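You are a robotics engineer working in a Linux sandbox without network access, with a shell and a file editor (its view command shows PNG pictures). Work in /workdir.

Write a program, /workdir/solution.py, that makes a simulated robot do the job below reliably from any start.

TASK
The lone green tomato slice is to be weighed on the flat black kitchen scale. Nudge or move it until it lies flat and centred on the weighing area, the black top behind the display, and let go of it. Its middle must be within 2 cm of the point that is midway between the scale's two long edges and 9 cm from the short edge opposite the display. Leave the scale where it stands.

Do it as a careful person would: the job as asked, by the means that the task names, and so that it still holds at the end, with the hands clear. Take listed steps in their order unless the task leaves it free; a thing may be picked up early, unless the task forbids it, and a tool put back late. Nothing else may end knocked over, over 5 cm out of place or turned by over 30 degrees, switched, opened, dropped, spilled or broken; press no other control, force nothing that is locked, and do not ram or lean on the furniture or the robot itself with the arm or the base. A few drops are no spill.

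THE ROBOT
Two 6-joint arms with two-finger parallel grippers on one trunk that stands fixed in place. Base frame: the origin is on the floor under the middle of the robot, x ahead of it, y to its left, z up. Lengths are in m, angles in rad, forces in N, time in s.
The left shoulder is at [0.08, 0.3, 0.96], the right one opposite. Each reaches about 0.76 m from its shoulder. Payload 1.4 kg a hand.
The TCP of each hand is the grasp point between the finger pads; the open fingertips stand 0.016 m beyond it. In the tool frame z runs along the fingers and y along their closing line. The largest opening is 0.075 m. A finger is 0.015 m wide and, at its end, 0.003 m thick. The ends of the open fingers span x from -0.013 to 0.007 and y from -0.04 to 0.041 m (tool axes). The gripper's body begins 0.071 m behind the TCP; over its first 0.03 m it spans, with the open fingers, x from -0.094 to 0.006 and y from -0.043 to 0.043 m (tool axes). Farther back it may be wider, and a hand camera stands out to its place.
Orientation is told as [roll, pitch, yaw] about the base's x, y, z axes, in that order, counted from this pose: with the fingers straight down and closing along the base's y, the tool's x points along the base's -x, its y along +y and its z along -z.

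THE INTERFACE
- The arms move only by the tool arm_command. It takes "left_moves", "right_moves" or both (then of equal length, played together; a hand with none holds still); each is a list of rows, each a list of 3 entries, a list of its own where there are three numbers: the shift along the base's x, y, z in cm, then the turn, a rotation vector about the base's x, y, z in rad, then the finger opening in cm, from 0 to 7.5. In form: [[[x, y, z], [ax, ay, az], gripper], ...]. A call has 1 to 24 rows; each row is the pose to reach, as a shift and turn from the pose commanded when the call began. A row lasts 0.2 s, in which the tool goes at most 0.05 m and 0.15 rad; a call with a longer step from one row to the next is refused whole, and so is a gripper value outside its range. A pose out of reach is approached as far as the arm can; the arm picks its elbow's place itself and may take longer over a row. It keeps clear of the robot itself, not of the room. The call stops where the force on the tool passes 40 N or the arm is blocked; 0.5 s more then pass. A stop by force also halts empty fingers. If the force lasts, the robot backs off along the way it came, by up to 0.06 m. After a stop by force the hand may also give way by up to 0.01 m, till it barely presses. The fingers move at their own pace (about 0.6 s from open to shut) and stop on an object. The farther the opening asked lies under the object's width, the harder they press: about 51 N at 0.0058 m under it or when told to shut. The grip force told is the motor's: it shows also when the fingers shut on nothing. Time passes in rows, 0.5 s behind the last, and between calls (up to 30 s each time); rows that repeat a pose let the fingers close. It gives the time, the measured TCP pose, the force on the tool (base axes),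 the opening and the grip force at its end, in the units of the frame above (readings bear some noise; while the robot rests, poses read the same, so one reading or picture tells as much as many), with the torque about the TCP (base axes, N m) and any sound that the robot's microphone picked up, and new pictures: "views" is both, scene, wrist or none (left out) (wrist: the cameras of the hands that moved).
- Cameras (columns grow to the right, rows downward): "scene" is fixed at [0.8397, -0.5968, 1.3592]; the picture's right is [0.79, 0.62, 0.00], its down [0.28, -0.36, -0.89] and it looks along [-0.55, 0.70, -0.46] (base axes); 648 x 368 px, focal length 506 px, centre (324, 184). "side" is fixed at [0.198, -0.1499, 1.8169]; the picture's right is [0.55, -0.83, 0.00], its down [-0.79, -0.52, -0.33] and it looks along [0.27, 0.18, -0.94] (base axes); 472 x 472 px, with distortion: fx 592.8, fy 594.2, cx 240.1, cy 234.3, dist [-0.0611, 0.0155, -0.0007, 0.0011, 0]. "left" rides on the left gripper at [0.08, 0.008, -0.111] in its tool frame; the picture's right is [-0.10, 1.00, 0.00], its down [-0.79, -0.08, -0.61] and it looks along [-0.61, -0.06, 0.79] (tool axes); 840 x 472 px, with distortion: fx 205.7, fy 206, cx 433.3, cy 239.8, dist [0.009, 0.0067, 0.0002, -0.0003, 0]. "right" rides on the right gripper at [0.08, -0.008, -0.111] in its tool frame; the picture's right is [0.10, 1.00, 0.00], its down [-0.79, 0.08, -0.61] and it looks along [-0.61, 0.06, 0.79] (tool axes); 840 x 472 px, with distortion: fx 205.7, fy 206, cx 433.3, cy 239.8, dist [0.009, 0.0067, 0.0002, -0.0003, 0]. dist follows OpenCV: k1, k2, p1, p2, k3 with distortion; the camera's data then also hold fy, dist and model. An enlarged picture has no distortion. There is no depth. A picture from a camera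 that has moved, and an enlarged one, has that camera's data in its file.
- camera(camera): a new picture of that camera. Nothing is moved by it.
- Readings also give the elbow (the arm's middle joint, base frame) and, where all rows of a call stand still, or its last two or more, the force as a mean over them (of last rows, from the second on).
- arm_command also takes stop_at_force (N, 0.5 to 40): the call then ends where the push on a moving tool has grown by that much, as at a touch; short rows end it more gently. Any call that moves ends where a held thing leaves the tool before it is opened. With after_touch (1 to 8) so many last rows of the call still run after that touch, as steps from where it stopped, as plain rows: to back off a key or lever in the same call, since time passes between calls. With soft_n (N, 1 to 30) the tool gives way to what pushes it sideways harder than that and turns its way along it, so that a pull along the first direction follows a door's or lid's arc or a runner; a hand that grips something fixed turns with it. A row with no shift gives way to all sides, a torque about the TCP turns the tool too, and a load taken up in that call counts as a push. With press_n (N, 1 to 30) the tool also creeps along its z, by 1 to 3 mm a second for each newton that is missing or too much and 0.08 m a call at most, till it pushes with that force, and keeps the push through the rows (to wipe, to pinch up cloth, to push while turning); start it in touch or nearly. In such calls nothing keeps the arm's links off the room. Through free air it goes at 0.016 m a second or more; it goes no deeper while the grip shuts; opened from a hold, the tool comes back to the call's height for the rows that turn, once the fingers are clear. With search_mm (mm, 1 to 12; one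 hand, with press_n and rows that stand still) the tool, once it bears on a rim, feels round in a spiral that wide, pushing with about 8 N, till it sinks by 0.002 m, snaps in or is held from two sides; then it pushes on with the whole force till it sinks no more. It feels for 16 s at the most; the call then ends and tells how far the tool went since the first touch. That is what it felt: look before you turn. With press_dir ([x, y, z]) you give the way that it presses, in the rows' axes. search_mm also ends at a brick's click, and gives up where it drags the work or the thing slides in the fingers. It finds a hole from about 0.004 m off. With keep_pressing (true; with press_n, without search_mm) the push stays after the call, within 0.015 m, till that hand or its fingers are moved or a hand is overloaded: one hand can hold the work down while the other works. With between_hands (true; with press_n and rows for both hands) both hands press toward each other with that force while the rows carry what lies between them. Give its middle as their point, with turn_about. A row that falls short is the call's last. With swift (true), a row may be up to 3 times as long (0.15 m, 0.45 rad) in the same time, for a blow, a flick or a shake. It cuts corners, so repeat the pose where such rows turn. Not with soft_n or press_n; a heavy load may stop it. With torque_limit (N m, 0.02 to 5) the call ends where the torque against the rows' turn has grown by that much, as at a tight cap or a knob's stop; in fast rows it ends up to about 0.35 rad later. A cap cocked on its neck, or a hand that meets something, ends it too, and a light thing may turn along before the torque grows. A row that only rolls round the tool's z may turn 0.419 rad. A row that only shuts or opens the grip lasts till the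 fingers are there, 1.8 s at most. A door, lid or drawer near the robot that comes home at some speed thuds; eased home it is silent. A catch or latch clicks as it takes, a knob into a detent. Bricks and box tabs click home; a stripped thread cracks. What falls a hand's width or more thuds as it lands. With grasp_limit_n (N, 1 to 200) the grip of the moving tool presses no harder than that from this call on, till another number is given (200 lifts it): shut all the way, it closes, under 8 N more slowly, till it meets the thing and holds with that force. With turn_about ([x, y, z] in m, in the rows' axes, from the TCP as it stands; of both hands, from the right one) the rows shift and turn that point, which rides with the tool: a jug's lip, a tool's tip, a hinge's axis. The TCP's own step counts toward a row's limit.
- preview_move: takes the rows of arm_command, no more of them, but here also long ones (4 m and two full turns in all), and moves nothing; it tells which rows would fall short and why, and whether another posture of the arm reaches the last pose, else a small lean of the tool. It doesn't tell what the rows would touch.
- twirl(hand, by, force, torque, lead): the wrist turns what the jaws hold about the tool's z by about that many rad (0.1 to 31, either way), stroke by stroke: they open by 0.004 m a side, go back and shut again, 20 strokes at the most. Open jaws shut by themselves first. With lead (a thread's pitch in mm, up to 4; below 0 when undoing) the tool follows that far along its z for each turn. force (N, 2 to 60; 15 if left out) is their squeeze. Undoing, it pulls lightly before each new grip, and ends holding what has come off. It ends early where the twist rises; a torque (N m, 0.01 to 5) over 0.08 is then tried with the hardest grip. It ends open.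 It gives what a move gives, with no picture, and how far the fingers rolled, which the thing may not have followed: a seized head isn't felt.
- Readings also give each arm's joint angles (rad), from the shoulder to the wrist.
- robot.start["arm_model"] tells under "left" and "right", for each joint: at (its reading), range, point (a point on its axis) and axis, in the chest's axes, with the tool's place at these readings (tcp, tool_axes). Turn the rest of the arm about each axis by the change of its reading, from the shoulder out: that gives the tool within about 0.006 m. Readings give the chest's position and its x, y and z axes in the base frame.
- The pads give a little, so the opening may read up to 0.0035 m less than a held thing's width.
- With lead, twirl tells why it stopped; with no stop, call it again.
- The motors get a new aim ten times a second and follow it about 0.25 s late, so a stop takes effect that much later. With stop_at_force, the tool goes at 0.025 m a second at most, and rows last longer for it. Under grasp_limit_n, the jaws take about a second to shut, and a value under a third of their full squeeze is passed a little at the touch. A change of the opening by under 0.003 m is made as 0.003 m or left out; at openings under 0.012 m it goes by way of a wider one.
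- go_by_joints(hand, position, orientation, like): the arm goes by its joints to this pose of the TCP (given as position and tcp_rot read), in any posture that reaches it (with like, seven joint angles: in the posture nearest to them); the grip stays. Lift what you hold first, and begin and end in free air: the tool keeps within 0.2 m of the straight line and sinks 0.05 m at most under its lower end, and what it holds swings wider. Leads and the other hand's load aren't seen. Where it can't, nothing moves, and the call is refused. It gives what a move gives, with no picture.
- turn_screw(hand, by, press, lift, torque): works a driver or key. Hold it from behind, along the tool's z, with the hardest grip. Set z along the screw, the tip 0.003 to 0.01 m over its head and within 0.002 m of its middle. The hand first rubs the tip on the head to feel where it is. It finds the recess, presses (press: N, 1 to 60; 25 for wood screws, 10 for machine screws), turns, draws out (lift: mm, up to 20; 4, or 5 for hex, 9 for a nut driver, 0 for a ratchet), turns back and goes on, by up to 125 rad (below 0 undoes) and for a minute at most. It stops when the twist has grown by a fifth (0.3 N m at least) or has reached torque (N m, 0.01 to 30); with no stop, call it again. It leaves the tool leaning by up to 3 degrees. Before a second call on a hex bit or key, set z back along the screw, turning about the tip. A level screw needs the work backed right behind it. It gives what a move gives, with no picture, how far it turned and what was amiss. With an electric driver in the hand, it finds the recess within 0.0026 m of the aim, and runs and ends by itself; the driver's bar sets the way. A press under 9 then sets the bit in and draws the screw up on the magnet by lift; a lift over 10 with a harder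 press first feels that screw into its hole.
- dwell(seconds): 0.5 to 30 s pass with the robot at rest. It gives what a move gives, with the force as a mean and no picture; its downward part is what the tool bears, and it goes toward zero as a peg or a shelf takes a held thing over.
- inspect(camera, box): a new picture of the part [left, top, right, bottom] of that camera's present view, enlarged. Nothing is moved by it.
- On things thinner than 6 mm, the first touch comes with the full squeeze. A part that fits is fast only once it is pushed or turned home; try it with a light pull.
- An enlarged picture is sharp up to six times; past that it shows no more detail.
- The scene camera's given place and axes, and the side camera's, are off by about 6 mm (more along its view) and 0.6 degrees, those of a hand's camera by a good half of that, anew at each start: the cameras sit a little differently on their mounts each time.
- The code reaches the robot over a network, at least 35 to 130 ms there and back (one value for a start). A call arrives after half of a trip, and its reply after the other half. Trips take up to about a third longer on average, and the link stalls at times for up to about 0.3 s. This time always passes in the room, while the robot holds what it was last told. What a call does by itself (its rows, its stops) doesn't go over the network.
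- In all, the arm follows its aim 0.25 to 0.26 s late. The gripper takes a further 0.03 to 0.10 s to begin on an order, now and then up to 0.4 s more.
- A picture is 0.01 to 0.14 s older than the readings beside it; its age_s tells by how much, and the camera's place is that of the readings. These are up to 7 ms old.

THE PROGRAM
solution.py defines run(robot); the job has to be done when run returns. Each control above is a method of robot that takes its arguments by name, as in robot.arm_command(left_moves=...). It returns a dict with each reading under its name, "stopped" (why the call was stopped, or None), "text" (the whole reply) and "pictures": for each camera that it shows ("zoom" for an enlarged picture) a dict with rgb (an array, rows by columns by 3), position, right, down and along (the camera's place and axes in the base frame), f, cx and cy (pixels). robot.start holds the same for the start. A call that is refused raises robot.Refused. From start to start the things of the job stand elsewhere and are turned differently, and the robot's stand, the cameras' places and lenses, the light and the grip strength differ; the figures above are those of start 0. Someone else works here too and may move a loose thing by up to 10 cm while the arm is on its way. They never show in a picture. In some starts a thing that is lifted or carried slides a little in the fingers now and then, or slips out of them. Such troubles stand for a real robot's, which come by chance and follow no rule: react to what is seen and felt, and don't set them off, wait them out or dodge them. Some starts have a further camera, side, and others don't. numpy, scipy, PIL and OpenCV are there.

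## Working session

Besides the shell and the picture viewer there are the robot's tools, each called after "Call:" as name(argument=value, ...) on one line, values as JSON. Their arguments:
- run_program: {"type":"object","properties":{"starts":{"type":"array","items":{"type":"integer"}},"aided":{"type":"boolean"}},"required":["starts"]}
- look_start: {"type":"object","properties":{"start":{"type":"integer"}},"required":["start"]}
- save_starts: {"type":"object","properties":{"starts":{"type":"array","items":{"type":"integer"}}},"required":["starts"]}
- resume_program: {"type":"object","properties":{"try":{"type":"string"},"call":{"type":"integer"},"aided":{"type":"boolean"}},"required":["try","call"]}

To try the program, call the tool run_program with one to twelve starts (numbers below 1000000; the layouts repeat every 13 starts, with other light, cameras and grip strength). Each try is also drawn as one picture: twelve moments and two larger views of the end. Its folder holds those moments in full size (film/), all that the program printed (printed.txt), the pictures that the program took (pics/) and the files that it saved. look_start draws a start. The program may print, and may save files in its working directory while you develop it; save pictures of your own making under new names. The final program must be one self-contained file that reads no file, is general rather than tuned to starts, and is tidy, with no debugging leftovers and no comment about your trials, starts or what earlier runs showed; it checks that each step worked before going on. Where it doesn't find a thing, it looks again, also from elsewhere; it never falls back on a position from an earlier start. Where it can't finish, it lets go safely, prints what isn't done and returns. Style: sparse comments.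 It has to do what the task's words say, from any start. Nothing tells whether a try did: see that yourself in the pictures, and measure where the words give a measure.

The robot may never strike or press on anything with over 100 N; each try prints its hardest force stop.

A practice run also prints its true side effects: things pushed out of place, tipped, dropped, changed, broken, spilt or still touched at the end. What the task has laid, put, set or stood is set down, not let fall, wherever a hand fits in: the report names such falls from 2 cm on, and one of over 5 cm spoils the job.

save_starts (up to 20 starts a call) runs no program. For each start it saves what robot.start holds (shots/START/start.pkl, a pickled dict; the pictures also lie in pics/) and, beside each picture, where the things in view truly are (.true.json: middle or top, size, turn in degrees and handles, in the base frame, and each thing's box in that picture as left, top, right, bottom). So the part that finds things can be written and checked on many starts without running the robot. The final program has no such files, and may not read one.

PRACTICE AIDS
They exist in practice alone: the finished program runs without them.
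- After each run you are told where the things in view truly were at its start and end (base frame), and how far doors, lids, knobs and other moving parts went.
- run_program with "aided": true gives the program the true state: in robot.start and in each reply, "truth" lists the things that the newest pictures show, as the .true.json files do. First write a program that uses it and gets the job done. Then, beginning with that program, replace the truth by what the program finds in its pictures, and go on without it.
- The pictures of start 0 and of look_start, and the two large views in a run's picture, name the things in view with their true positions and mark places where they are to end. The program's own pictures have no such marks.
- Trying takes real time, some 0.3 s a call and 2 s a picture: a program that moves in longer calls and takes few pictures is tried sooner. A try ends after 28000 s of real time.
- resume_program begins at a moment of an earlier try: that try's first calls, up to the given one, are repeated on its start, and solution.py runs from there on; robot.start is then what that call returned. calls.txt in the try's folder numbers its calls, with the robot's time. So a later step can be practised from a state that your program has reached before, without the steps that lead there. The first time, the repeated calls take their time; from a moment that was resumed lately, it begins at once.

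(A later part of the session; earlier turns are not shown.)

View /workdir/tmp/m1.png

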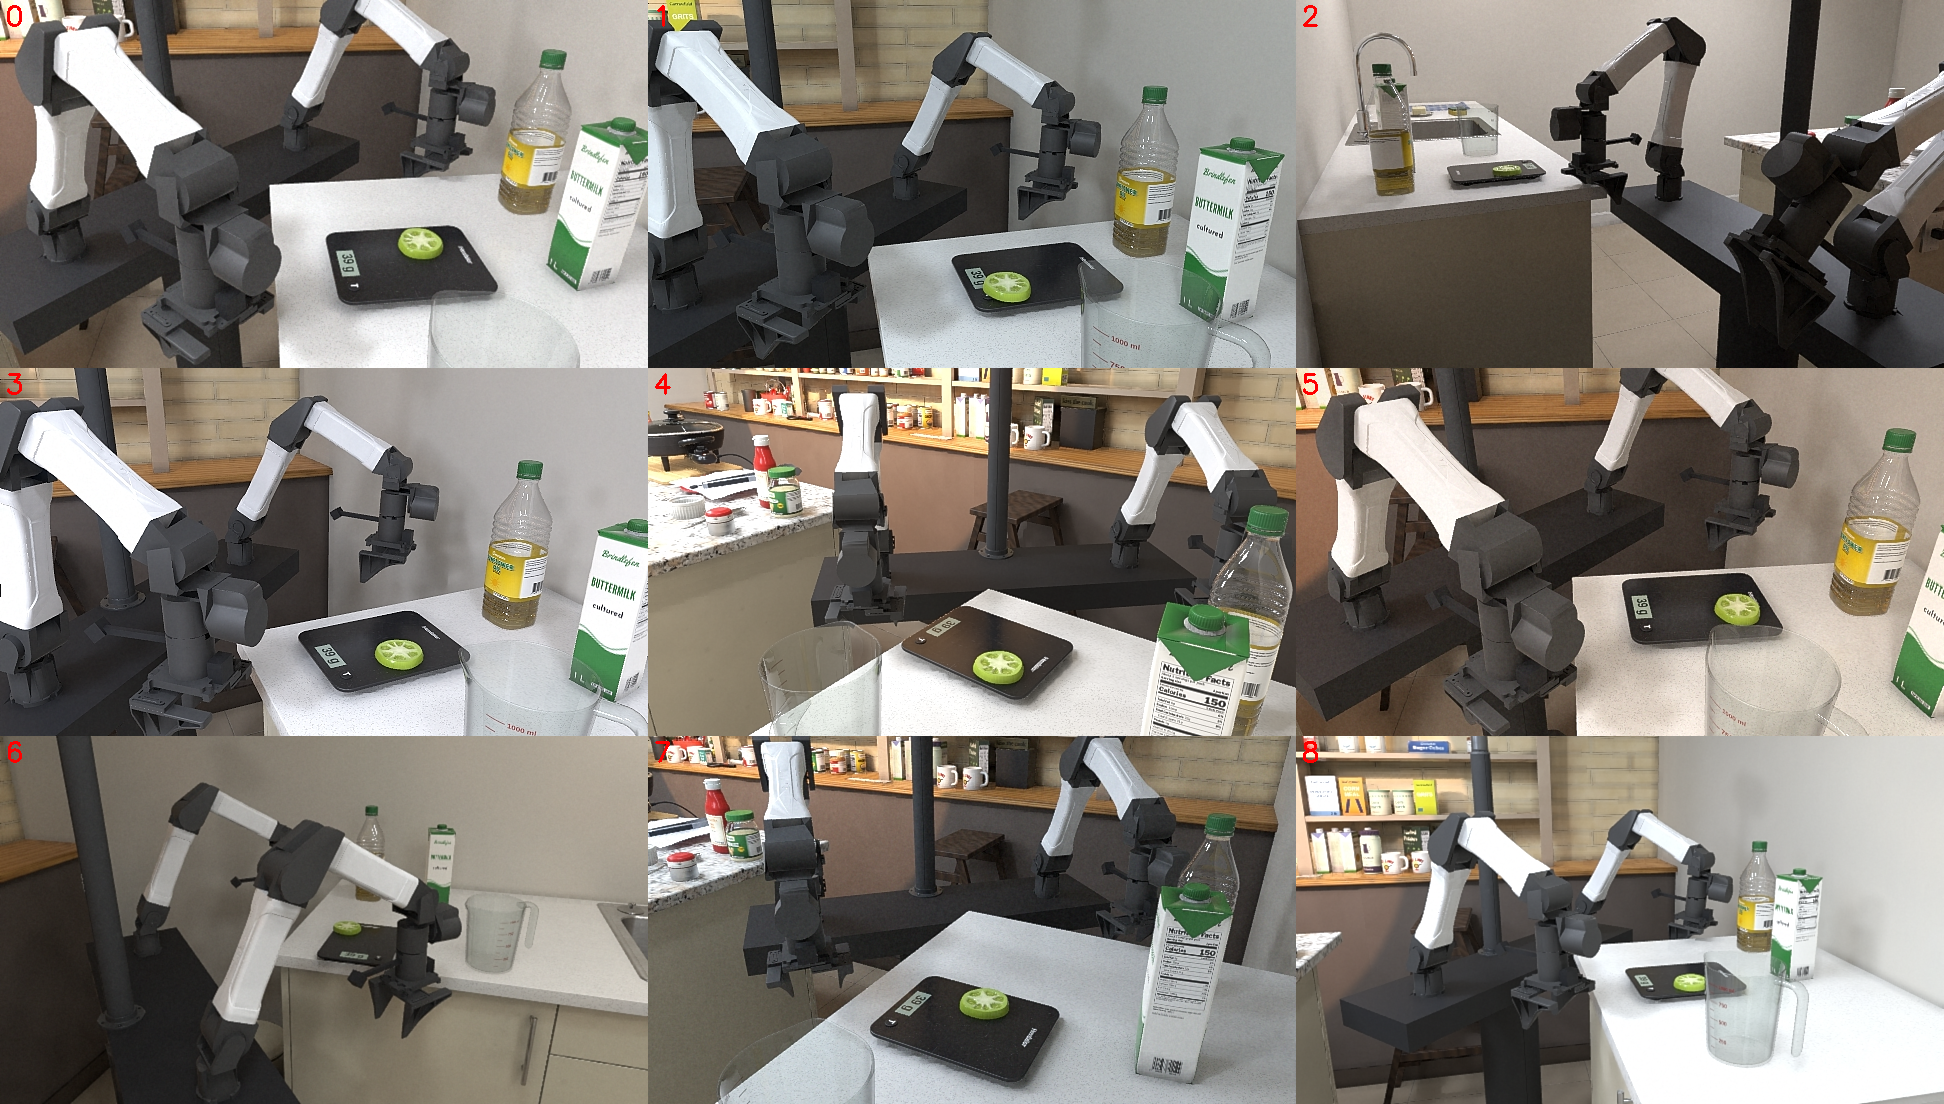

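View /workdir/tmp/m2.png

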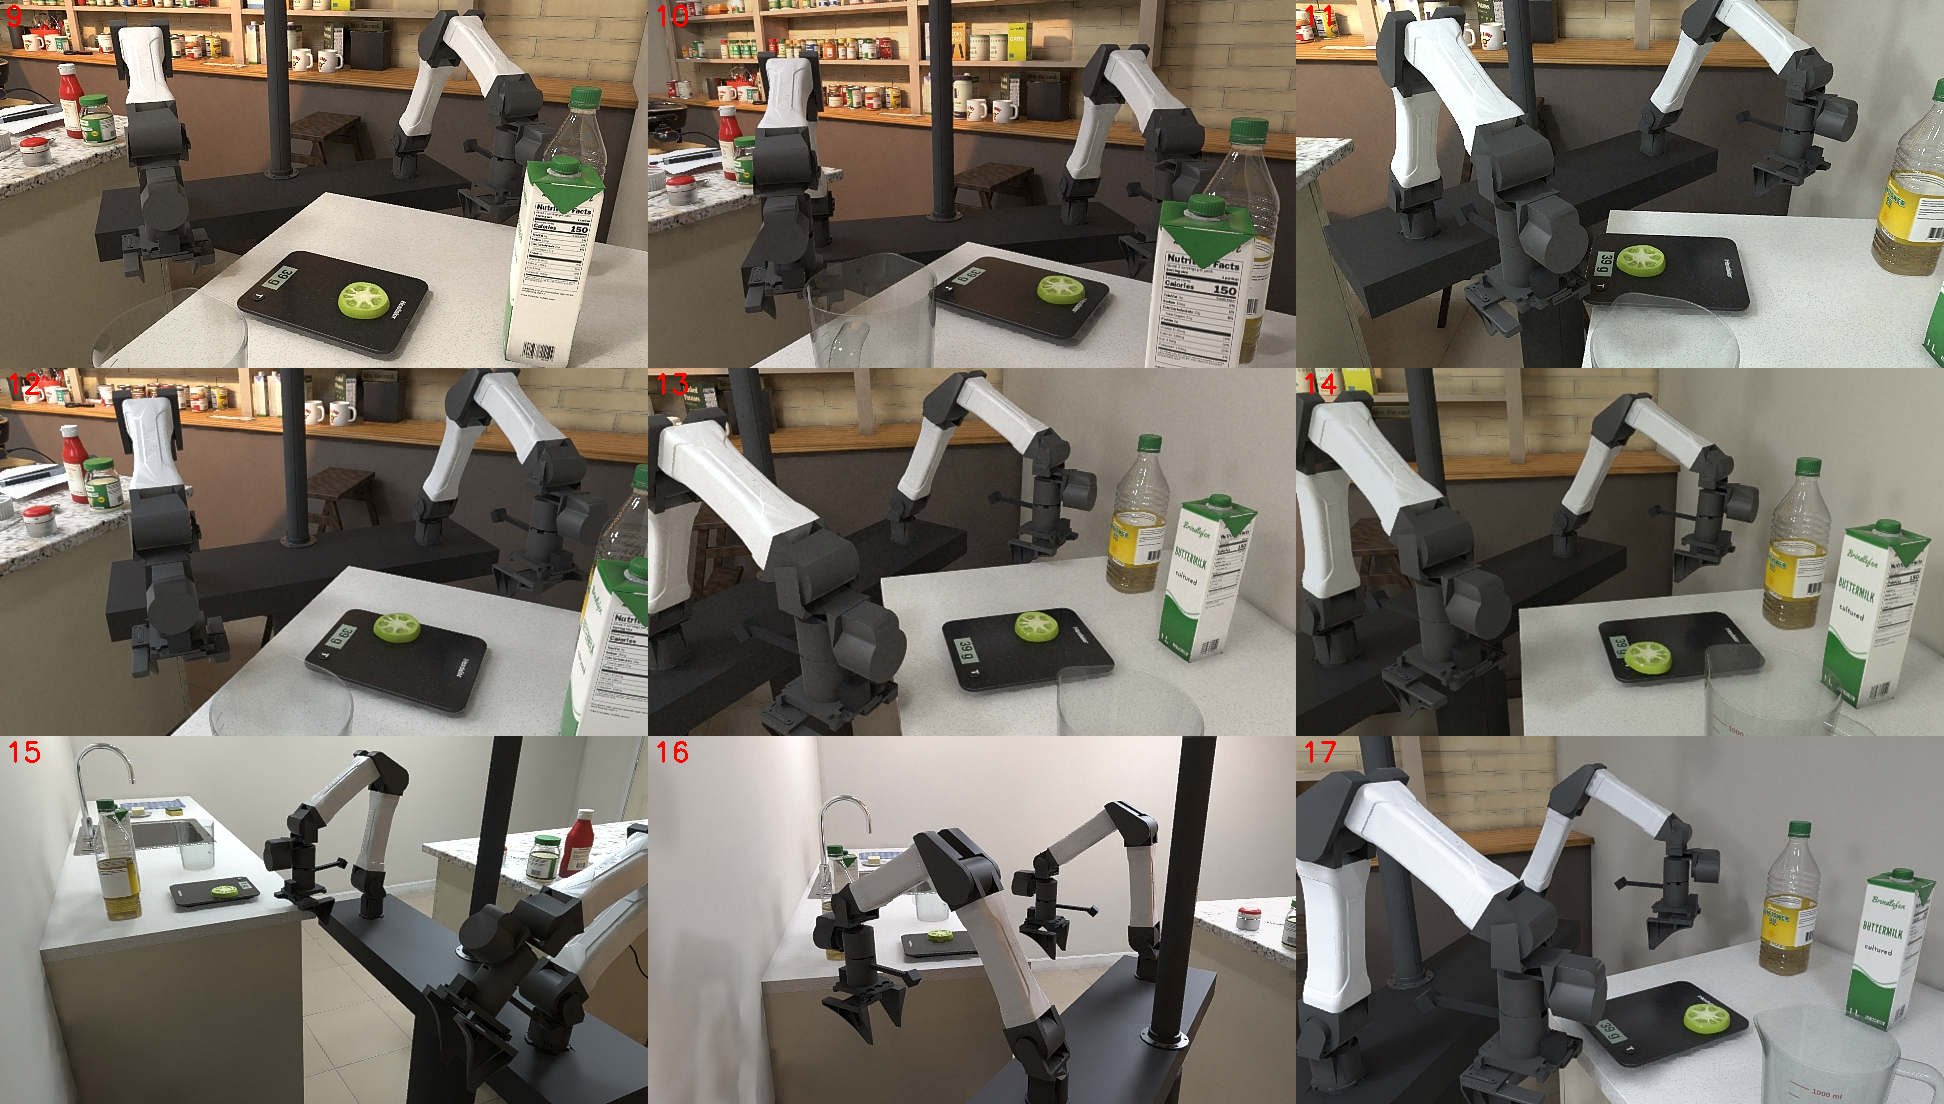

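View /workdir/tmp/m3.png

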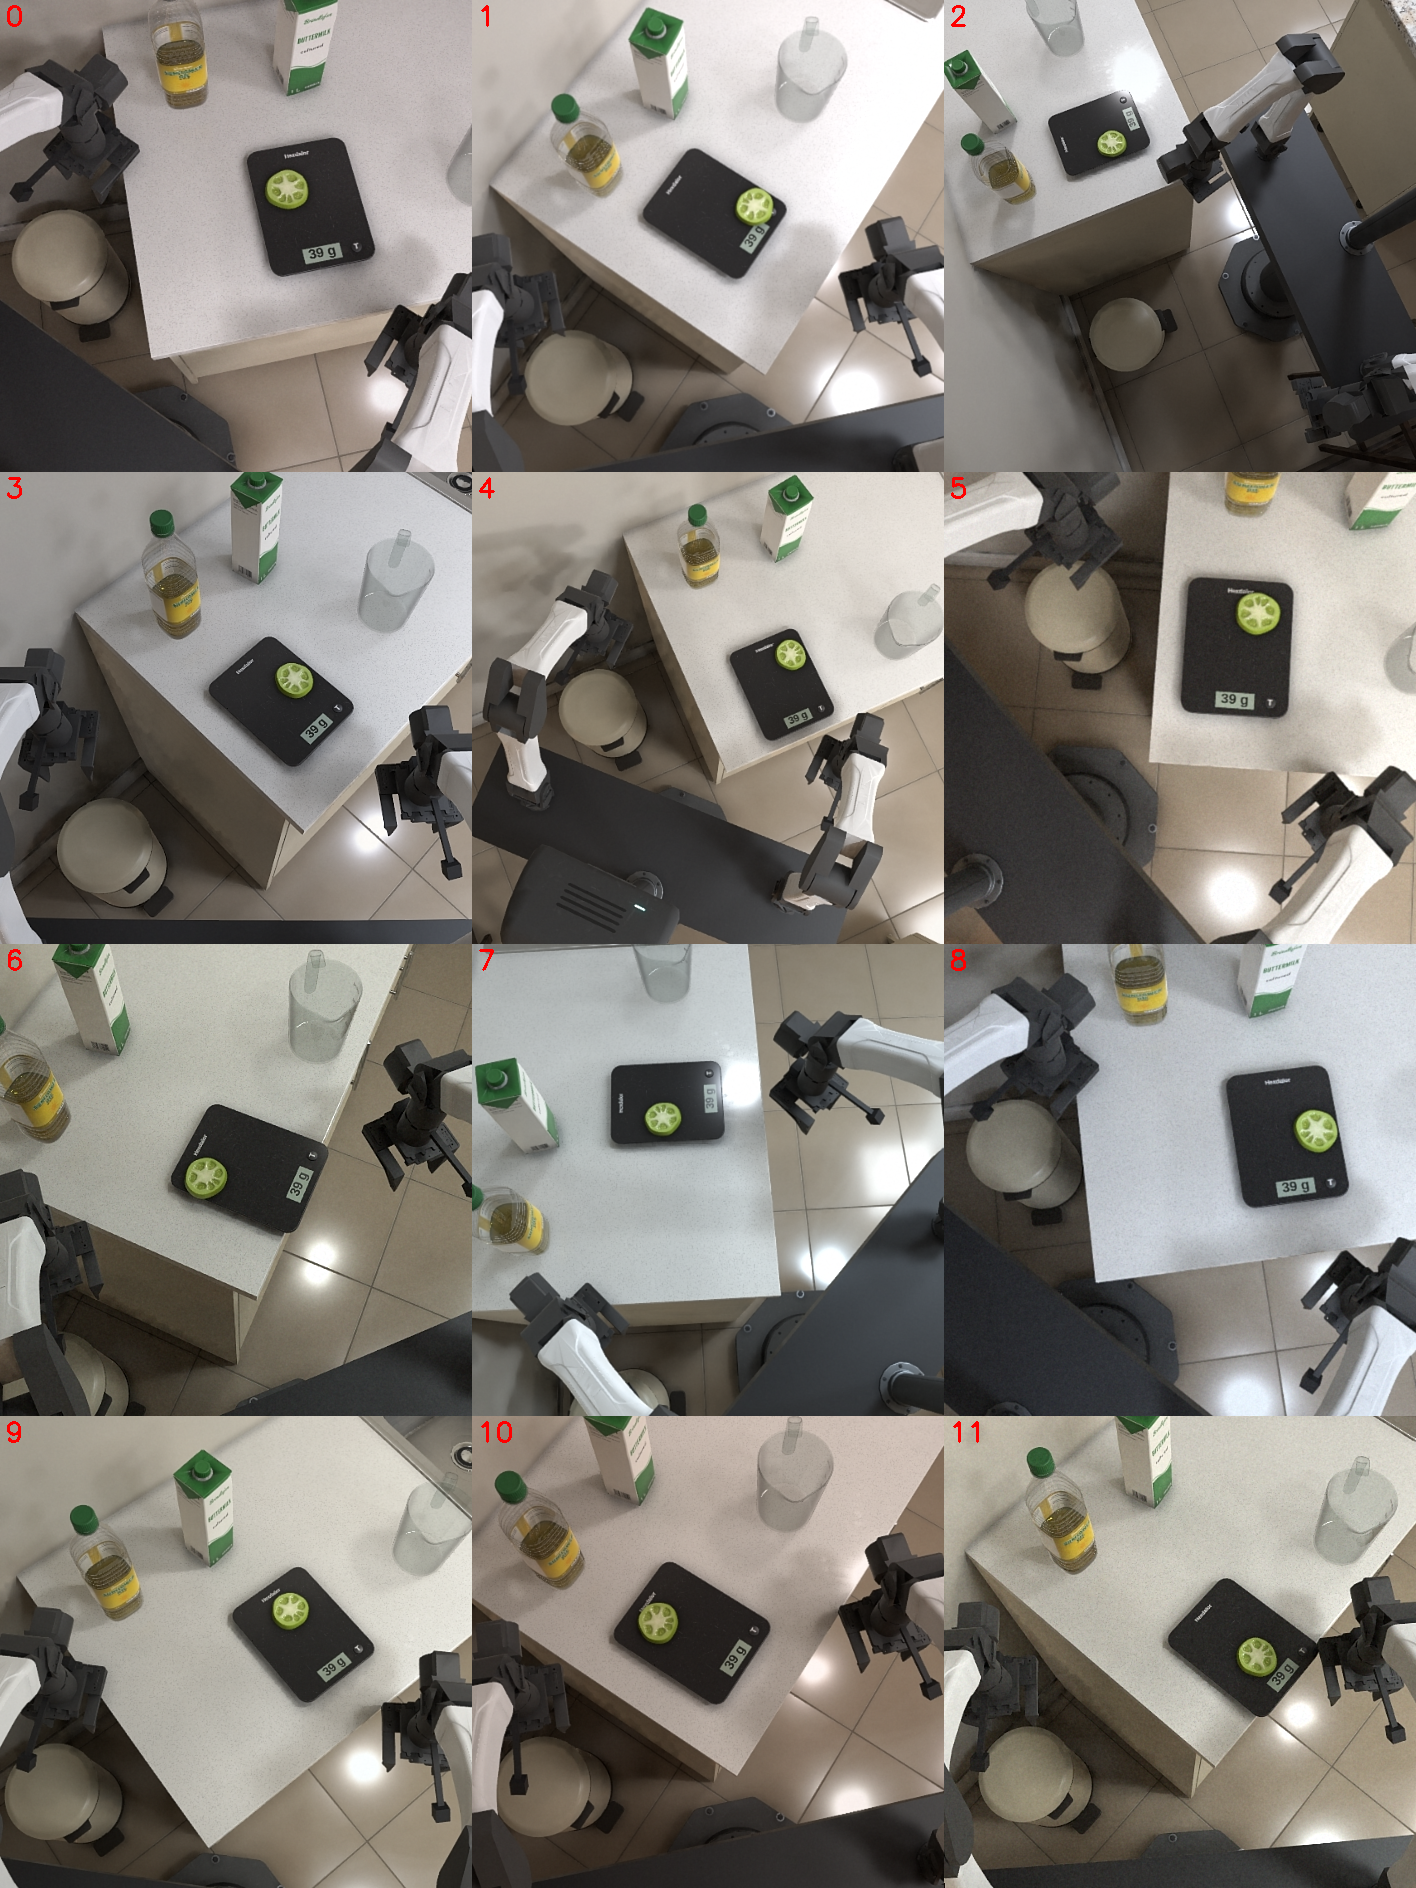

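```bash
cd /workdir; cat > kin.py <<'E'
import numpy as np,pickle
from scipy.spatial.transform import Rotation as Rot
from scipy.optimize import least_squares
R0=np.diag([-1.,1,-1])
class Arm:
    def __init__(s,start,hand):
        m=start['arm_model'][hand]
        s.at=np.array(m['at']);s.rng=np.array(m['range']);s.pt=np.array(m['point']);s.ax=np.array(m['axis'])
        s.tcp=np.array(m['tcp']);s.axes=np.array(m['tool_axes']).T
        s.chest=np.array(start['chest position']);s.idx=[0,1,3,4,5,6]
    def fk(s,q,all=False):
        R=np.eye(3);t=np.zeros(3);P=[];A=[]
        for i in s.idx:
            a=s.ax[i]/np.linalg.norm(s.ax[i])
            P.append(R@s.pt[i]+t+s.chest);A.append(R@a)
            Ri=Rot.from_rotvec(a*(q[i]-s.at[i])).as_matrix()
            t=t+R@(s.pt[i]-Ri@s.pt[i]);R=R@Ri
        if all: return R@s.tcp+t+s.chest,R@s.axes,np.array(P),np.array(A)
        return R@s.tcp+t+s.chest,R@s.axes
    def ik(s,p,R,q0=None):
        q=(s.at if q0 is None else q0).copy()
        for it in range(80):
            pp,RR,P,A=s.fk(q,True)
            e=np.r_[p-pp,0.2*Rot.from_matrix(R@RR.T).as_rotvec()]
            if np.linalg.norm(e)<2e-4: break
            J=np.vstack([np.cross(A,pp-P).T,0.2*A.T])
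            d=J.T@np.linalg.solve(J@J.T+1e-4*np.eye(6),e)
            d*=min(1,0.3/np.abs(d).max())
            q[s.idx]+=d;q=np.clip(q,s.rng[:,0],s.rng[:,1])
        return q,np.linalg.norm(e)
def orient(yaw,pitch):
    return Rot.from_euler('z',yaw).as_matrix()@Rot.from_euler('y',-pitch).as_matrix()@R0
E
cat > t1.py <<'E'
from kin import *
st=pickle.load(open('shots/0/start.pkl','rb'))
a=Arm(st,'right')
print(a.fk(a.at))
for r in (0.40,0.45,0.5,0.55,0.6,0.64,0.68):
    p=np.array([0.06+r,-0.3,0.946])
    print('r',r)
    for yaw in (0,30,60,90,120,150,180):
        s=''
        for pitch in range(-70,71,5):
            q,e=a.ik(p,orient(np.radians(yaw),np.radians(pitch)))
            s+= (' %3d'%pitch if e<1e-3 else '   .')
        print('  yaw %3d'%yaw,s)
for r in (0.5,0.55,0.6,0.64):
  for pitch in (20,30,40,45,50,55,60):
    q,e=a.ik(np.array([0.06+r,-0.3,0.946]),orient(0,np.radians(pitch)))
    if e<1e-3: print(r,pitch,np.round(q,2))
E
python3 t1.py
```

```text
(array([ 0.3979, -0.3034,  0.8845]), array([[-1.0e+00,  4.0e-04,  3.8e-03],
       [ 4.0e-04,  1.0e+00, -7.9e-03],
       [-3.8e-03, -7.9e-03, -1.0e+00]]))
r 0.4
  yaw   0    .   .   .   .   .   .   .   .   .   .   .   .   .   .   0   5  10  15  20  25  30  35  40  45  50  55  60  65  70
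  yaw  30    .   .   .   .   .   .   .   .   .   .   .   .   .   .   0   5  10  15  20  25  30  35  40  45  50  55  60  65  70
  yaw  60    .   .   .   .   .   .   .   .   .   .   .   . -10  -5   0   5  10  15  20  25  30  35  40  45  50  55  60  65  70
  yaw  90    .   .   .   . -50 -45 -40 -35 -30 -25 -20 -15 -10  -5   0   5  10  15  20  25  30  35  40  45   .   .   .   .   .
  yaw 120  -70 -65 -60 -55 -50 -45 -40 -35 -30 -25 -20 -15 -10  -5   0   5   .   .   .   .   .   .   .   .   .   .   .   .   .
  yaw 150    .   .   .   .   .   .   .   .   .   .   .   .   .   .   .   .   .   .   .   .   .   .   .   .   .   .   .   .   .
  yaw 180    .   .   .   .   .   .   .   .   .   .   .   .   .   .   .   .   .   .   .   .   .   .   .   .   .   .   .   .   .
r 0.45
  yaw   0    .   .   .   .   .   .   .   .   .   .   .   .   .   .   .   5  10  15  20  25  30  35  40  45  50  55  60  65  70
  yaw  30    .   .   .   .   .   .   .   .   .   .   .   .   .   .   .   5  10  15  20  25  30  35  40  45  50  55  60  65  70
  yaw  60    .   .   .   .   .   .   .   .   .   .   .   .   .   .   .   5  10  15  20  25  30  35  40  45  50  55  60  65  70
  yaw  90    .   .   .   .   .   .   .   .   . -25 -20 -15 -10  -5   0   5  10  15  20  25   .   .   .   .   .   .   .   .   .
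  yaw 120  -70 -65 -60 -55 -50 -45 -40 -35 -30 -25 -20 -15 -10  -5   0   5   .   .   .   .   .   .   .   .   .   .   .   .   .
  yaw 150    .   .   .   .   .   .   .   .   .   .   .   .   .   .   .   .   .   .   .   .   .   .   .   .   .   .   .   .   .
  yaw 180    .   .   .   .   .   .   .   .   .   .   .   .   .   .   .   .   .   .   .   .   .   .   .   .   .   .   .   .   .
r 0.5
  yaw   0    .   .   .   .   .   .   .   .   .   .   .   .   .   .   .   .   .  15  20  25  30  35  40  45  50  55  60  65  70
  yaw  30    .   .   .   .   .   .   .   .   .   .   .   .   .   .   .   .   .   .  20  25  30  35  40  45  50  55  60  65  70
  yaw  60    .   .   .   .   .   .   .   .   .   .   .   .   .   .   .   .   .   .  20  25  30  35  40  45  50  55  60  65  70
  yaw  90    .   .   .   .   .   .   .   .   .   .   .   .   .   .   .   .   .   .   .   .   .   .   .   .   .   .   .   .   .
  yaw 120  -70 -65 -60 -55 -50 -45 -40 -35 -30 -25 -20 -15 -10  -5   .   .   .   .   .   .   .   .   .   .   .   .   .   .   .
  yaw 150    .   .   .   .   .   .   .   .   .   .   .   .   .   .   .   .   .   .   .   .   .   .   .   .   .   .   .   .   .
  yaw 180    .   .   .   .   .   .   .   .   .   .   .   .   .   .   .   .   .   .   .   .   .   .   .   .   .   .   .   .   .
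r 0.55
  yaw   0    .   .   .   .   .   .   .   .   .   .   .   .   .   .   .   .   .   .   .   .  30  35  40  45  50  55  60  65  70
  yaw  30    .   .   .   .   .   .   .   .   .   .   .   .   .   .   .   .   .   .   .   .  30  35  40  45  50  55  60  65  70
  yaw  60    .   .   .   .   .   .   .   .   .   .   .   .   .   .   .   .   .   .   .   .   .   .   .  45  50  55  60  65  70
  yaw  90    .   .   .   .   .   .   .   .   .   .   .   .   .   .   .   .   .   .   .   .   .   .   .   .   .   .   .   .   .
  yaw 120    . -65 -60 -55 -50 -45 -40 -35 -30 -25   .   .   .   .   .   .   .   .   .   .   .   .   .   .   .   .   .   .   .
  yaw 150    .   .   .   .   .   .   .   .   .   .   .   .   .   .   .   .   .   .   .   .   .   .   .   .   .   .   .   .   .
  yaw 180    .   .   .   .   .   .   .   .   .   .   .   .   .   .   .   .   .   .   .   .   .   .   .   .   .   .   .   .   .
r 0.6
  yaw   0    .   .   .   .   .   .   .   .   .   .   .   .   .   .   .   .   .   .   .   .   .   .  40  45  50  55  60  65  70
  yaw  30    .   .   .   .   .   .   .   .   .   .   .   .   .   .   .   .   .   .   .   .   .   .  40  45  50  55  60  65  70
  yaw  60    .   .   .   .   .   .   .   .   .   .   .   .   .   .   .   .   .   .   .   .   .   .   .   .   .   .   .  65  70
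  yaw  90    .   .   .   .   .   .   .   .   .   .   .   .   .   .   .   .   .   .   .   .   .   .   .   .   .   .   .   .   .
  yaw 120    .   .   .   . -50   .   .   .   .   .   .   .   .   .   .   .   .   .   .   .   .   .   .   .   .   .   .   .   .
  yaw 150    .   .   .   .   .   .   .   .   .   .   .   .   .   .   .   .   .   .   .   .   .   .   .   .   .   .   .   .   .
  yaw 180    .   .   .   .   .   .   .   .   .   .   .   .   .   .   .   .   .   .   .   .   .   .   .   .   .   .   .   .   .
r 0.64
  yaw   0    .   .   .   .   .   .   .   .   .   .   .   .   .   .   .   .   .   .   .   .   .   .   .  45  50  55  60  65  70
  yaw  30    .   .   .   .   .   .   .   .   .   .   .   .   .   .   .   .   .   .   .   .   .   .   .   .  50  55  60  65  70
  yaw  60    .   .   .   .   .   .   .   .   .   .   .   .   .   .   .   .   .   .   .   .   .   .   .   .   .   .   .   .   .
  yaw  90    .   .   .   .   .   .   .   .   .   .   .   .   .   .   .   .   .   .   .   .   .   .   .   .   .   .   .   .   .
  yaw 120    .   .   .   .   .   .   .   .   .   .   .   .   .   .   .   .   .   .   .   .   .   .   .   .   .   .   .   .   .
  yaw 150    .   .   .   .   .   .   .   .   .   .   .   .   .   .   .   .   .   .   .   .   .   .   .   .   .   .   .   .   .
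  yaw 180    .   .   .   .   .   .   .   .   .   .   .   .   .   .   .   .   .   .   .   .   .   .   .   .   .   .   .   .   .
r 0.68
  yaw   0    .   .   .   .   .   .   .   .   .   .   .   .   .   .   .   .   .   .   .   .   .   .   .   .   .  55  60  65  70
  yaw  30    .   .   .   .   .   .   .   .   .   .   .   .   .   .   .   .   .   .   .   .   .   .   .   .   .   .   .  65  70
  yaw  60    .   .   .   .   .   .   .   .   .   .   .   .   .   .   .   .   .   .   .   .   .   .   .   .   .   .   .   .   .
  yaw  90    .   .   .   .   .   .   .   .   .   .   .   .   .   .   .   .   .   .   .   .   .   .   .   .   .   .   .   .   .
  yaw 120    .   .   .   .   .   .   .   .   .   .   .   .   .   .   .   .   .   .   .   .   .   .   .   .   .   .   .   .   .
  yaw 150    .   .   .   .   .   .   .   .   .   .   .   .   .   .   .   .   .   .   .   .   .   .   .   .   .   .   .   .   .
  yaw 180    .   .   .   .   .   .   .   .   .   .   .   .   .   .   .   .   .   .   .   .   .   .   .   .   .   .   .   .   .
0.5 20 [-0.    0.81  0.    0.83  1.16  1.57 -0.  ]
0.5 30 [-0.    0.58  0.    1.24  0.79  1.57 -0.  ]
0.5 40 [-0.    0.43  0.    1.54  0.47  1.57 -0.  ]
0.5 45 [-0.    0.37  0.    1.68  0.31  1.57 -0.  ]
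0.5 50 [-0.    0.32  0.    1.8   0.15  1.57 -0.  ]
0.5 55 [-0.    0.28  0.    1.91 -0.01  1.57 -0.  ]
0.5 60 [-0.    0.26  0.    2.01 -0.17  1.57 -0.  ]
0.55 30 [-0.    0.85  0.    0.79  0.98  1.57 -0.  ]
0.55 40 [-0.    0.64  0.    1.23  0.58  1.57 -0.  ]
0.55 45 [-0.    0.56  0.    1.39  0.4   1.57 -0.  ]
0.55 50 [-0.    0.51  0.    1.53  0.23  1.57 -0.  ]
0.55 55 [-0.    0.46  0.    1.66  0.06  1.57 -0.  ]
0.55 60 [-0.    0.43  0.    1.77 -0.1   1.57 -0.  ]
0.6 40 [-0.    0.92  0.    0.74  0.78  1.57 -0.  ]
0.6 45 [-0.    0.8   0.    1.    0.56  1.57 -0.  ]
0.6 50 [-0.    0.71  0.    1.2   0.36  1.57 -0.  ]
0.6 55 [-0.    0.65  0.    1.35  0.17  1.57 -0.  ]
0.6 60 [-0.    0.61  0.    1.49 -0.    1.57 -0.  ]
0.64 45 [-0.    1.17  0.    0.31  0.88  1.57 -0.  ]
0.64 50 [-0.    0.93  0.    0.81  0.53  1.57 -0.  ]
0.64 55 [-0.    0.84  0.    1.04  0.3   1.57 -0.  ]
0.64 60 [-0.    0.78  0.    1.21  0.11  1.57 -0.  ]
```

Call:
save_starts(starts=[20,21,22,23,24,25,26,27,28,29,30,31,32,33,34,35,36,37,38,39])

```text
shots/20: start.pkl, pics/000_scene.true.json, pics/000_right.true.json, pics/000_left.true.json, pics/000_side.true.json
shots/21: start.pkl, pics/000_scene.true.json, pics/000_right.true.json, pics/000_left.true.json, pics/000_side.true.json
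shots/22: start.pkl, pics/000_scene.true.json, pics/000_right.true.json, pics/000_left.true.json, pics/000_side.true.json
shots/23: start.pkl, pics/000_scene.true.json, pics/000_right.true.json, pics/000_left.true.json, pics/000_side.true.json
shots/24: start.pkl, pics/000_scene.true.json, pics/000_right.true.json, pics/000_left.true.json, pics/000_side.true.json
shots/25: start.pkl, pics/000_scene.true.json, pics/000_right.true.json, pics/000_left.true.json, pics/000_side.true.json
shots/26: start.pkl, pics/000_scene.true.json, pics/000_right.true.json, pics/000_left.true.json, pics/000_side.true.json
shots/27: start.pkl, pics/000_scene.true.json, pics/000_right.true.json, pics/000_left.true.json, pics/000_side.true.json
shots/28: start.pkl, pics/000_scene.true.json, pics/000_right.true.json, pics/000_left.true.json, pics/000_side.true.json
shots/29: start.pkl, pics/000_scene.true.json, pics/000_right.true.json, pics/000_left.true.json, pics/000_side.true.json
shots/30: start.pkl, pics/000_scene.true.json, pics/000_right.true.json, pics/000_left.true.json, pics/000_side.true.json
shots/31: start.pkl, pics/000_scene.true.json, pics/000_right.true.json, pics/000_left.true.json, pics/000_side.true.json
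shots/32: start.pkl, pics/000_scene.true.json, pics/000_right.true.json, pics/000_left.true.json, pics/000_side.true.json
shots/33: start.pkl, pics/000_scene.true.json, pics/000_right.true.json, pics/000_left.true.json, pics/000_side.true.json
shots/34: start.pkl, pics/000_scene.true.json, pics/000_right.true.json, pics/000_left.true.json, pics/000_side.true.json
shots/35: start.pkl, pics/000_scene.true.json, pics/000_right.true.json, pics/000_left.true.json, pics/000_side.true.json
shots/36: start.pkl, pics/000_scene.true.json, pics/000_right.true.json, pics/000_left.true.json, pics/000_side.true.json
shots/37: start.pkl, pics/000_scene.true.json, pics/000_right.true.json, pics/000_left.true.json, pics/000_side.true.json
shots/38: start.pkl, pics/000_scene.true.json, pics/000_right.true.json, pics/000_left.true.json, pics/000_side.true.json
shots/39: start.pkl, pics/000_scene.true.json, pics/000_right.true.json, pics/000_left.true.json, pics/000_side.true.json
```

Call:
save_starts(starts=[40,41,42,43,44,45,46,47,48,49,50,51,52,53,54,55,56,57,58,59])

```text
shots/40: start.pkl, pics/000_scene.true.json, pics/000_right.true.json, pics/000_left.true.json, pics/000_side.true.json
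shots/41: start.pkl, pics/000_scene.true.json, pics/000_right.true.json, pics/000_left.true.json, pics/000_side.true.json
shots/42: start.pkl, pics/000_scene.true.json, pics/000_right.true.json, pics/000_left.true.json, pics/000_side.true.json
shots/43: start.pkl, pics/000_scene.true.json, pics/000_right.true.json, pics/000_left.true.json, pics/000_side.true.json
shots/44: start.pkl, pics/000_scene.true.json, pics/000_right.true.json, pics/000_left.true.json, pics/000_side.true.json
shots/45: start.pkl, pics/000_scene.true.json, pics/000_right.true.json, pics/000_left.true.json, pics/000_side.true.json
shots/46: start.pkl, pics/000_scene.true.json, pics/000_right.true.json, pics/000_left.true.json, pics/000_side.true.json
shots/47: start.pkl, pics/000_scene.true.json, pics/000_right.true.json, pics/000_left.true.json, pics/000_side.true.json
shots/48: start.pkl, pics/000_scene.true.json, pics/000_right.true.json, pics/000_left.true.json, pics/000_side.true.json
shots/49: start.pkl, pics/000_scene.true.json, pics/000_right.true.json, pics/000_left.true.json, pics/000_side.true.json
shots/50: start.pkl, pics/000_scene.true.json, pics/000_right.true.json, pics/000_left.true.json, pics/000_side.true.json
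shots/51: start.pkl, pics/000_scene.true.json, pics/000_right.true.json, pics/000_left.true.json, pics/000_side.true.json
shots/52: start.pkl, pics/000_scene.true.json, pics/000_right.true.json, pics/000_left.true.json, pics/000_side.true.json
shots/53: start.pkl, pics/000_scene.true.json, pics/000_right.true.json, pics/000_left.true.json, pics/000_side.true.json
shots/54: start.pkl, pics/000_scene.true.json, pics/000_right.true.json, pics/000_left.true.json, pics/000_side.true.json
shots/55: start.pkl, pics/000_scene.true.json, pics/000_right.true.json, pics/000_left.true.json, pics/000_side.true.json
shots/56: start.pkl, pics/000_scene.true.json, pics/000_right.true.json, pics/000_left.true.json, pics/000_side.true.json
shots/57: start.pkl, pics/000_scene.true.json, pics/000_right.true.json, pics/000_left.true.json, pics/000_side.true.json
shots/58: start.pkl, pics/000_scene.true.json, pics/000_right.true.json, pics/000_left.true.json, pics/000_side.true.json
shots/59: start.pkl, pics/000_scene.true.json, pics/000_right.true.json, pics/000_left.true.json, pics/000_side.true.json
```

Call:
save_starts(starts=[60,61,62,63,64,65,66,67,68,69,70,71,72,73,74,75,76,77,78,79])

```text
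shots/60: start.pkl, pics/000_scene.true.json, pics/000_right.true.json, pics/000_left.true.json, pics/000_side.true.json
shots/61: start.pkl, pics/000_scene.true.json, pics/000_right.true.json, pics/000_left.true.json, pics/000_side.true.json
shots/62: start.pkl, pics/000_scene.true.json, pics/000_right.true.json, pics/000_left.true.json, pics/000_side.true.json
shots/63: start.pkl, pics/000_scene.true.json, pics/000_right.true.json, pics/000_left.true.json, pics/000_side.true.json
shots/64: start.pkl, pics/000_scene.true.json, pics/000_right.true.json, pics/000_left.true.json, pics/000_side.true.json
shots/65: start.pkl, pics/000_scene.true.json, pics/000_right.true.json, pics/000_left.true.json, pics/000_side.true.json
shots/66: start.pkl, pics/000_scene.true.json, pics/000_right.true.json, pics/000_left.true.json, pics/000_side.true.json
shots/67: start.pkl, pics/000_scene.true.json, pics/000_right.true.json, pics/000_left.true.json, pics/000_side.true.json
shots/68: start.pkl, pics/000_scene.true.json, pics/000_right.true.json, pics/000_left.true.json, pics/000_side.true.json
shots/69: start.pkl, pics/000_scene.true.json, pics/000_right.true.json, pics/000_left.true.json, pics/000_side.true.json
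shots/70: start.pkl, pics/000_scene.true.json, pics/000_right.true.json, pics/000_left.true.json, pics/000_side.true.json
shots/71: start.pkl, pics/000_scene.true.json, pics/000_right.true.json, pics/000_left.true.json, pics/000_side.true.json
shots/72: start.pkl, pics/000_scene.true.json, pics/000_right.true.json, pics/000_left.true.json, pics/000_side.true.json
shots/73: start.pkl, pics/000_scene.true.json, pics/000_right.true.json, pics/000_left.true.json, pics/000_side.true.json
shots/74: start.pkl, pics/000_scene.true.json, pics/000_right.true.json, pics/000_left.true.json, pics/000_side.true.json
shots/75: start.pkl, pics/000_scene.true.json, pics/000_right.true.json, pics/000_left.true.json, pics/000_side.true.json
shots/76: start.pkl, pics/000_scene.true.json, pics/000_right.true.json, pics/000_left.true.json, pics/000_side.true.json
shots/77: start.pkl, pics/000_scene.true.json, pics/000_right.true.json, pics/000_left.true.json, pics/000_side.true.json
shots/78: start.pkl, pics/000_scene.true.json, pics/000_right.true.json, pics/000_left.true.json, pics/000_side.true.json
shots/79: start.pkl, pics/000_scene.true.json, pics/000_right.true.json, pics/000_left.true.json, pics/000_side.true.json
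```

Call:
save_starts(starts=[80,81,82,83,84,85,86,87,88,89,90,91,92,93,94,95,96,97,98,99])

```text
shots/80: start.pkl, pics/000_scene.true.json, pics/000_right.true.json, pics/000_left.true.json, pics/000_side.true.json
shots/81: start.pkl, pics/000_scene.true.json, pics/000_right.true.json, pics/000_left.true.json, pics/000_side.true.json
shots/82: start.pkl, pics/000_scene.true.json, pics/000_right.true.json, pics/000_left.true.json, pics/000_side.true.json
shots/83: start.pkl, pics/000_scene.true.json, pics/000_right.true.json, pics/000_left.true.json, pics/000_side.true.json
shots/84: start.pkl, pics/000_scene.true.json, pics/000_right.true.json, pics/000_left.true.json, pics/000_side.true.json
shots/85: start.pkl, pics/000_scene.true.json, pics/000_right.true.json, pics/000_left.true.json, pics/000_side.true.json
shots/86: start.pkl, pics/000_scene.true.json, pics/000_right.true.json, pics/000_left.true.json, pics/000_side.true.json
shots/87: start.pkl, pics/000_scene.true.json, pics/000_right.true.json, pics/000_left.true.json, pics/000_side.true.json
shots/88: start.pkl, pics/000_scene.true.json, pics/000_right.true.json, pics/000_left.true.json, pics/000_side.true.json
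shots/89: start.pkl, pics/000_scene.true.json, pics/000_right.true.json, pics/000_left.true.json, pics/000_side.true.json
shots/90: start.pkl, pics/000_scene.true.json, pics/000_right.true.json, pics/000_left.true.json, pics/000_side.true.json
shots/91: start.pkl, pics/000_scene.true.json, pics/000_right.true.json, pics/000_left.true.json, pics/000_side.true.json
shots/92: start.pkl, pics/000_scene.true.json, pics/000_right.true.json, pics/000_left.true.json, pics/000_side.true.json
shots/93: start.pkl, pics/000_scene.true.json, pics/000_right.true.json, pics/000_left.true.json, pics/000_side.true.json
shots/94: start.pkl, pics/000_scene.true.json, pics/000_right.true.json, pics/000_left.true.json, pics/000_side.true.json
shots/95: start.pkl, pics/000_scene.true.json, pics/000_right.true.json, pics/000_left.true.json, pics/000_side.true.json
shots/96: start.pkl, pics/000_scene.true.json, pics/000_right.true.json, pics/000_left.true.json, pics/000_side.true.json
shots/97: start.pkl, pics/000_scene.true.json, pics/000_right.true.json, pics/000_left.true.json, pics/000_side.true.json
shots/98: start.pkl, pics/000_scene.true.json, pics/000_right.true.json, pics/000_left.true.json, pics/000_side.true.json
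shots/99: start.pkl, pics/000_scene.true.json, pics/000_right.true.json, pics/000_left.true.json, pics/000_side.true.json
```

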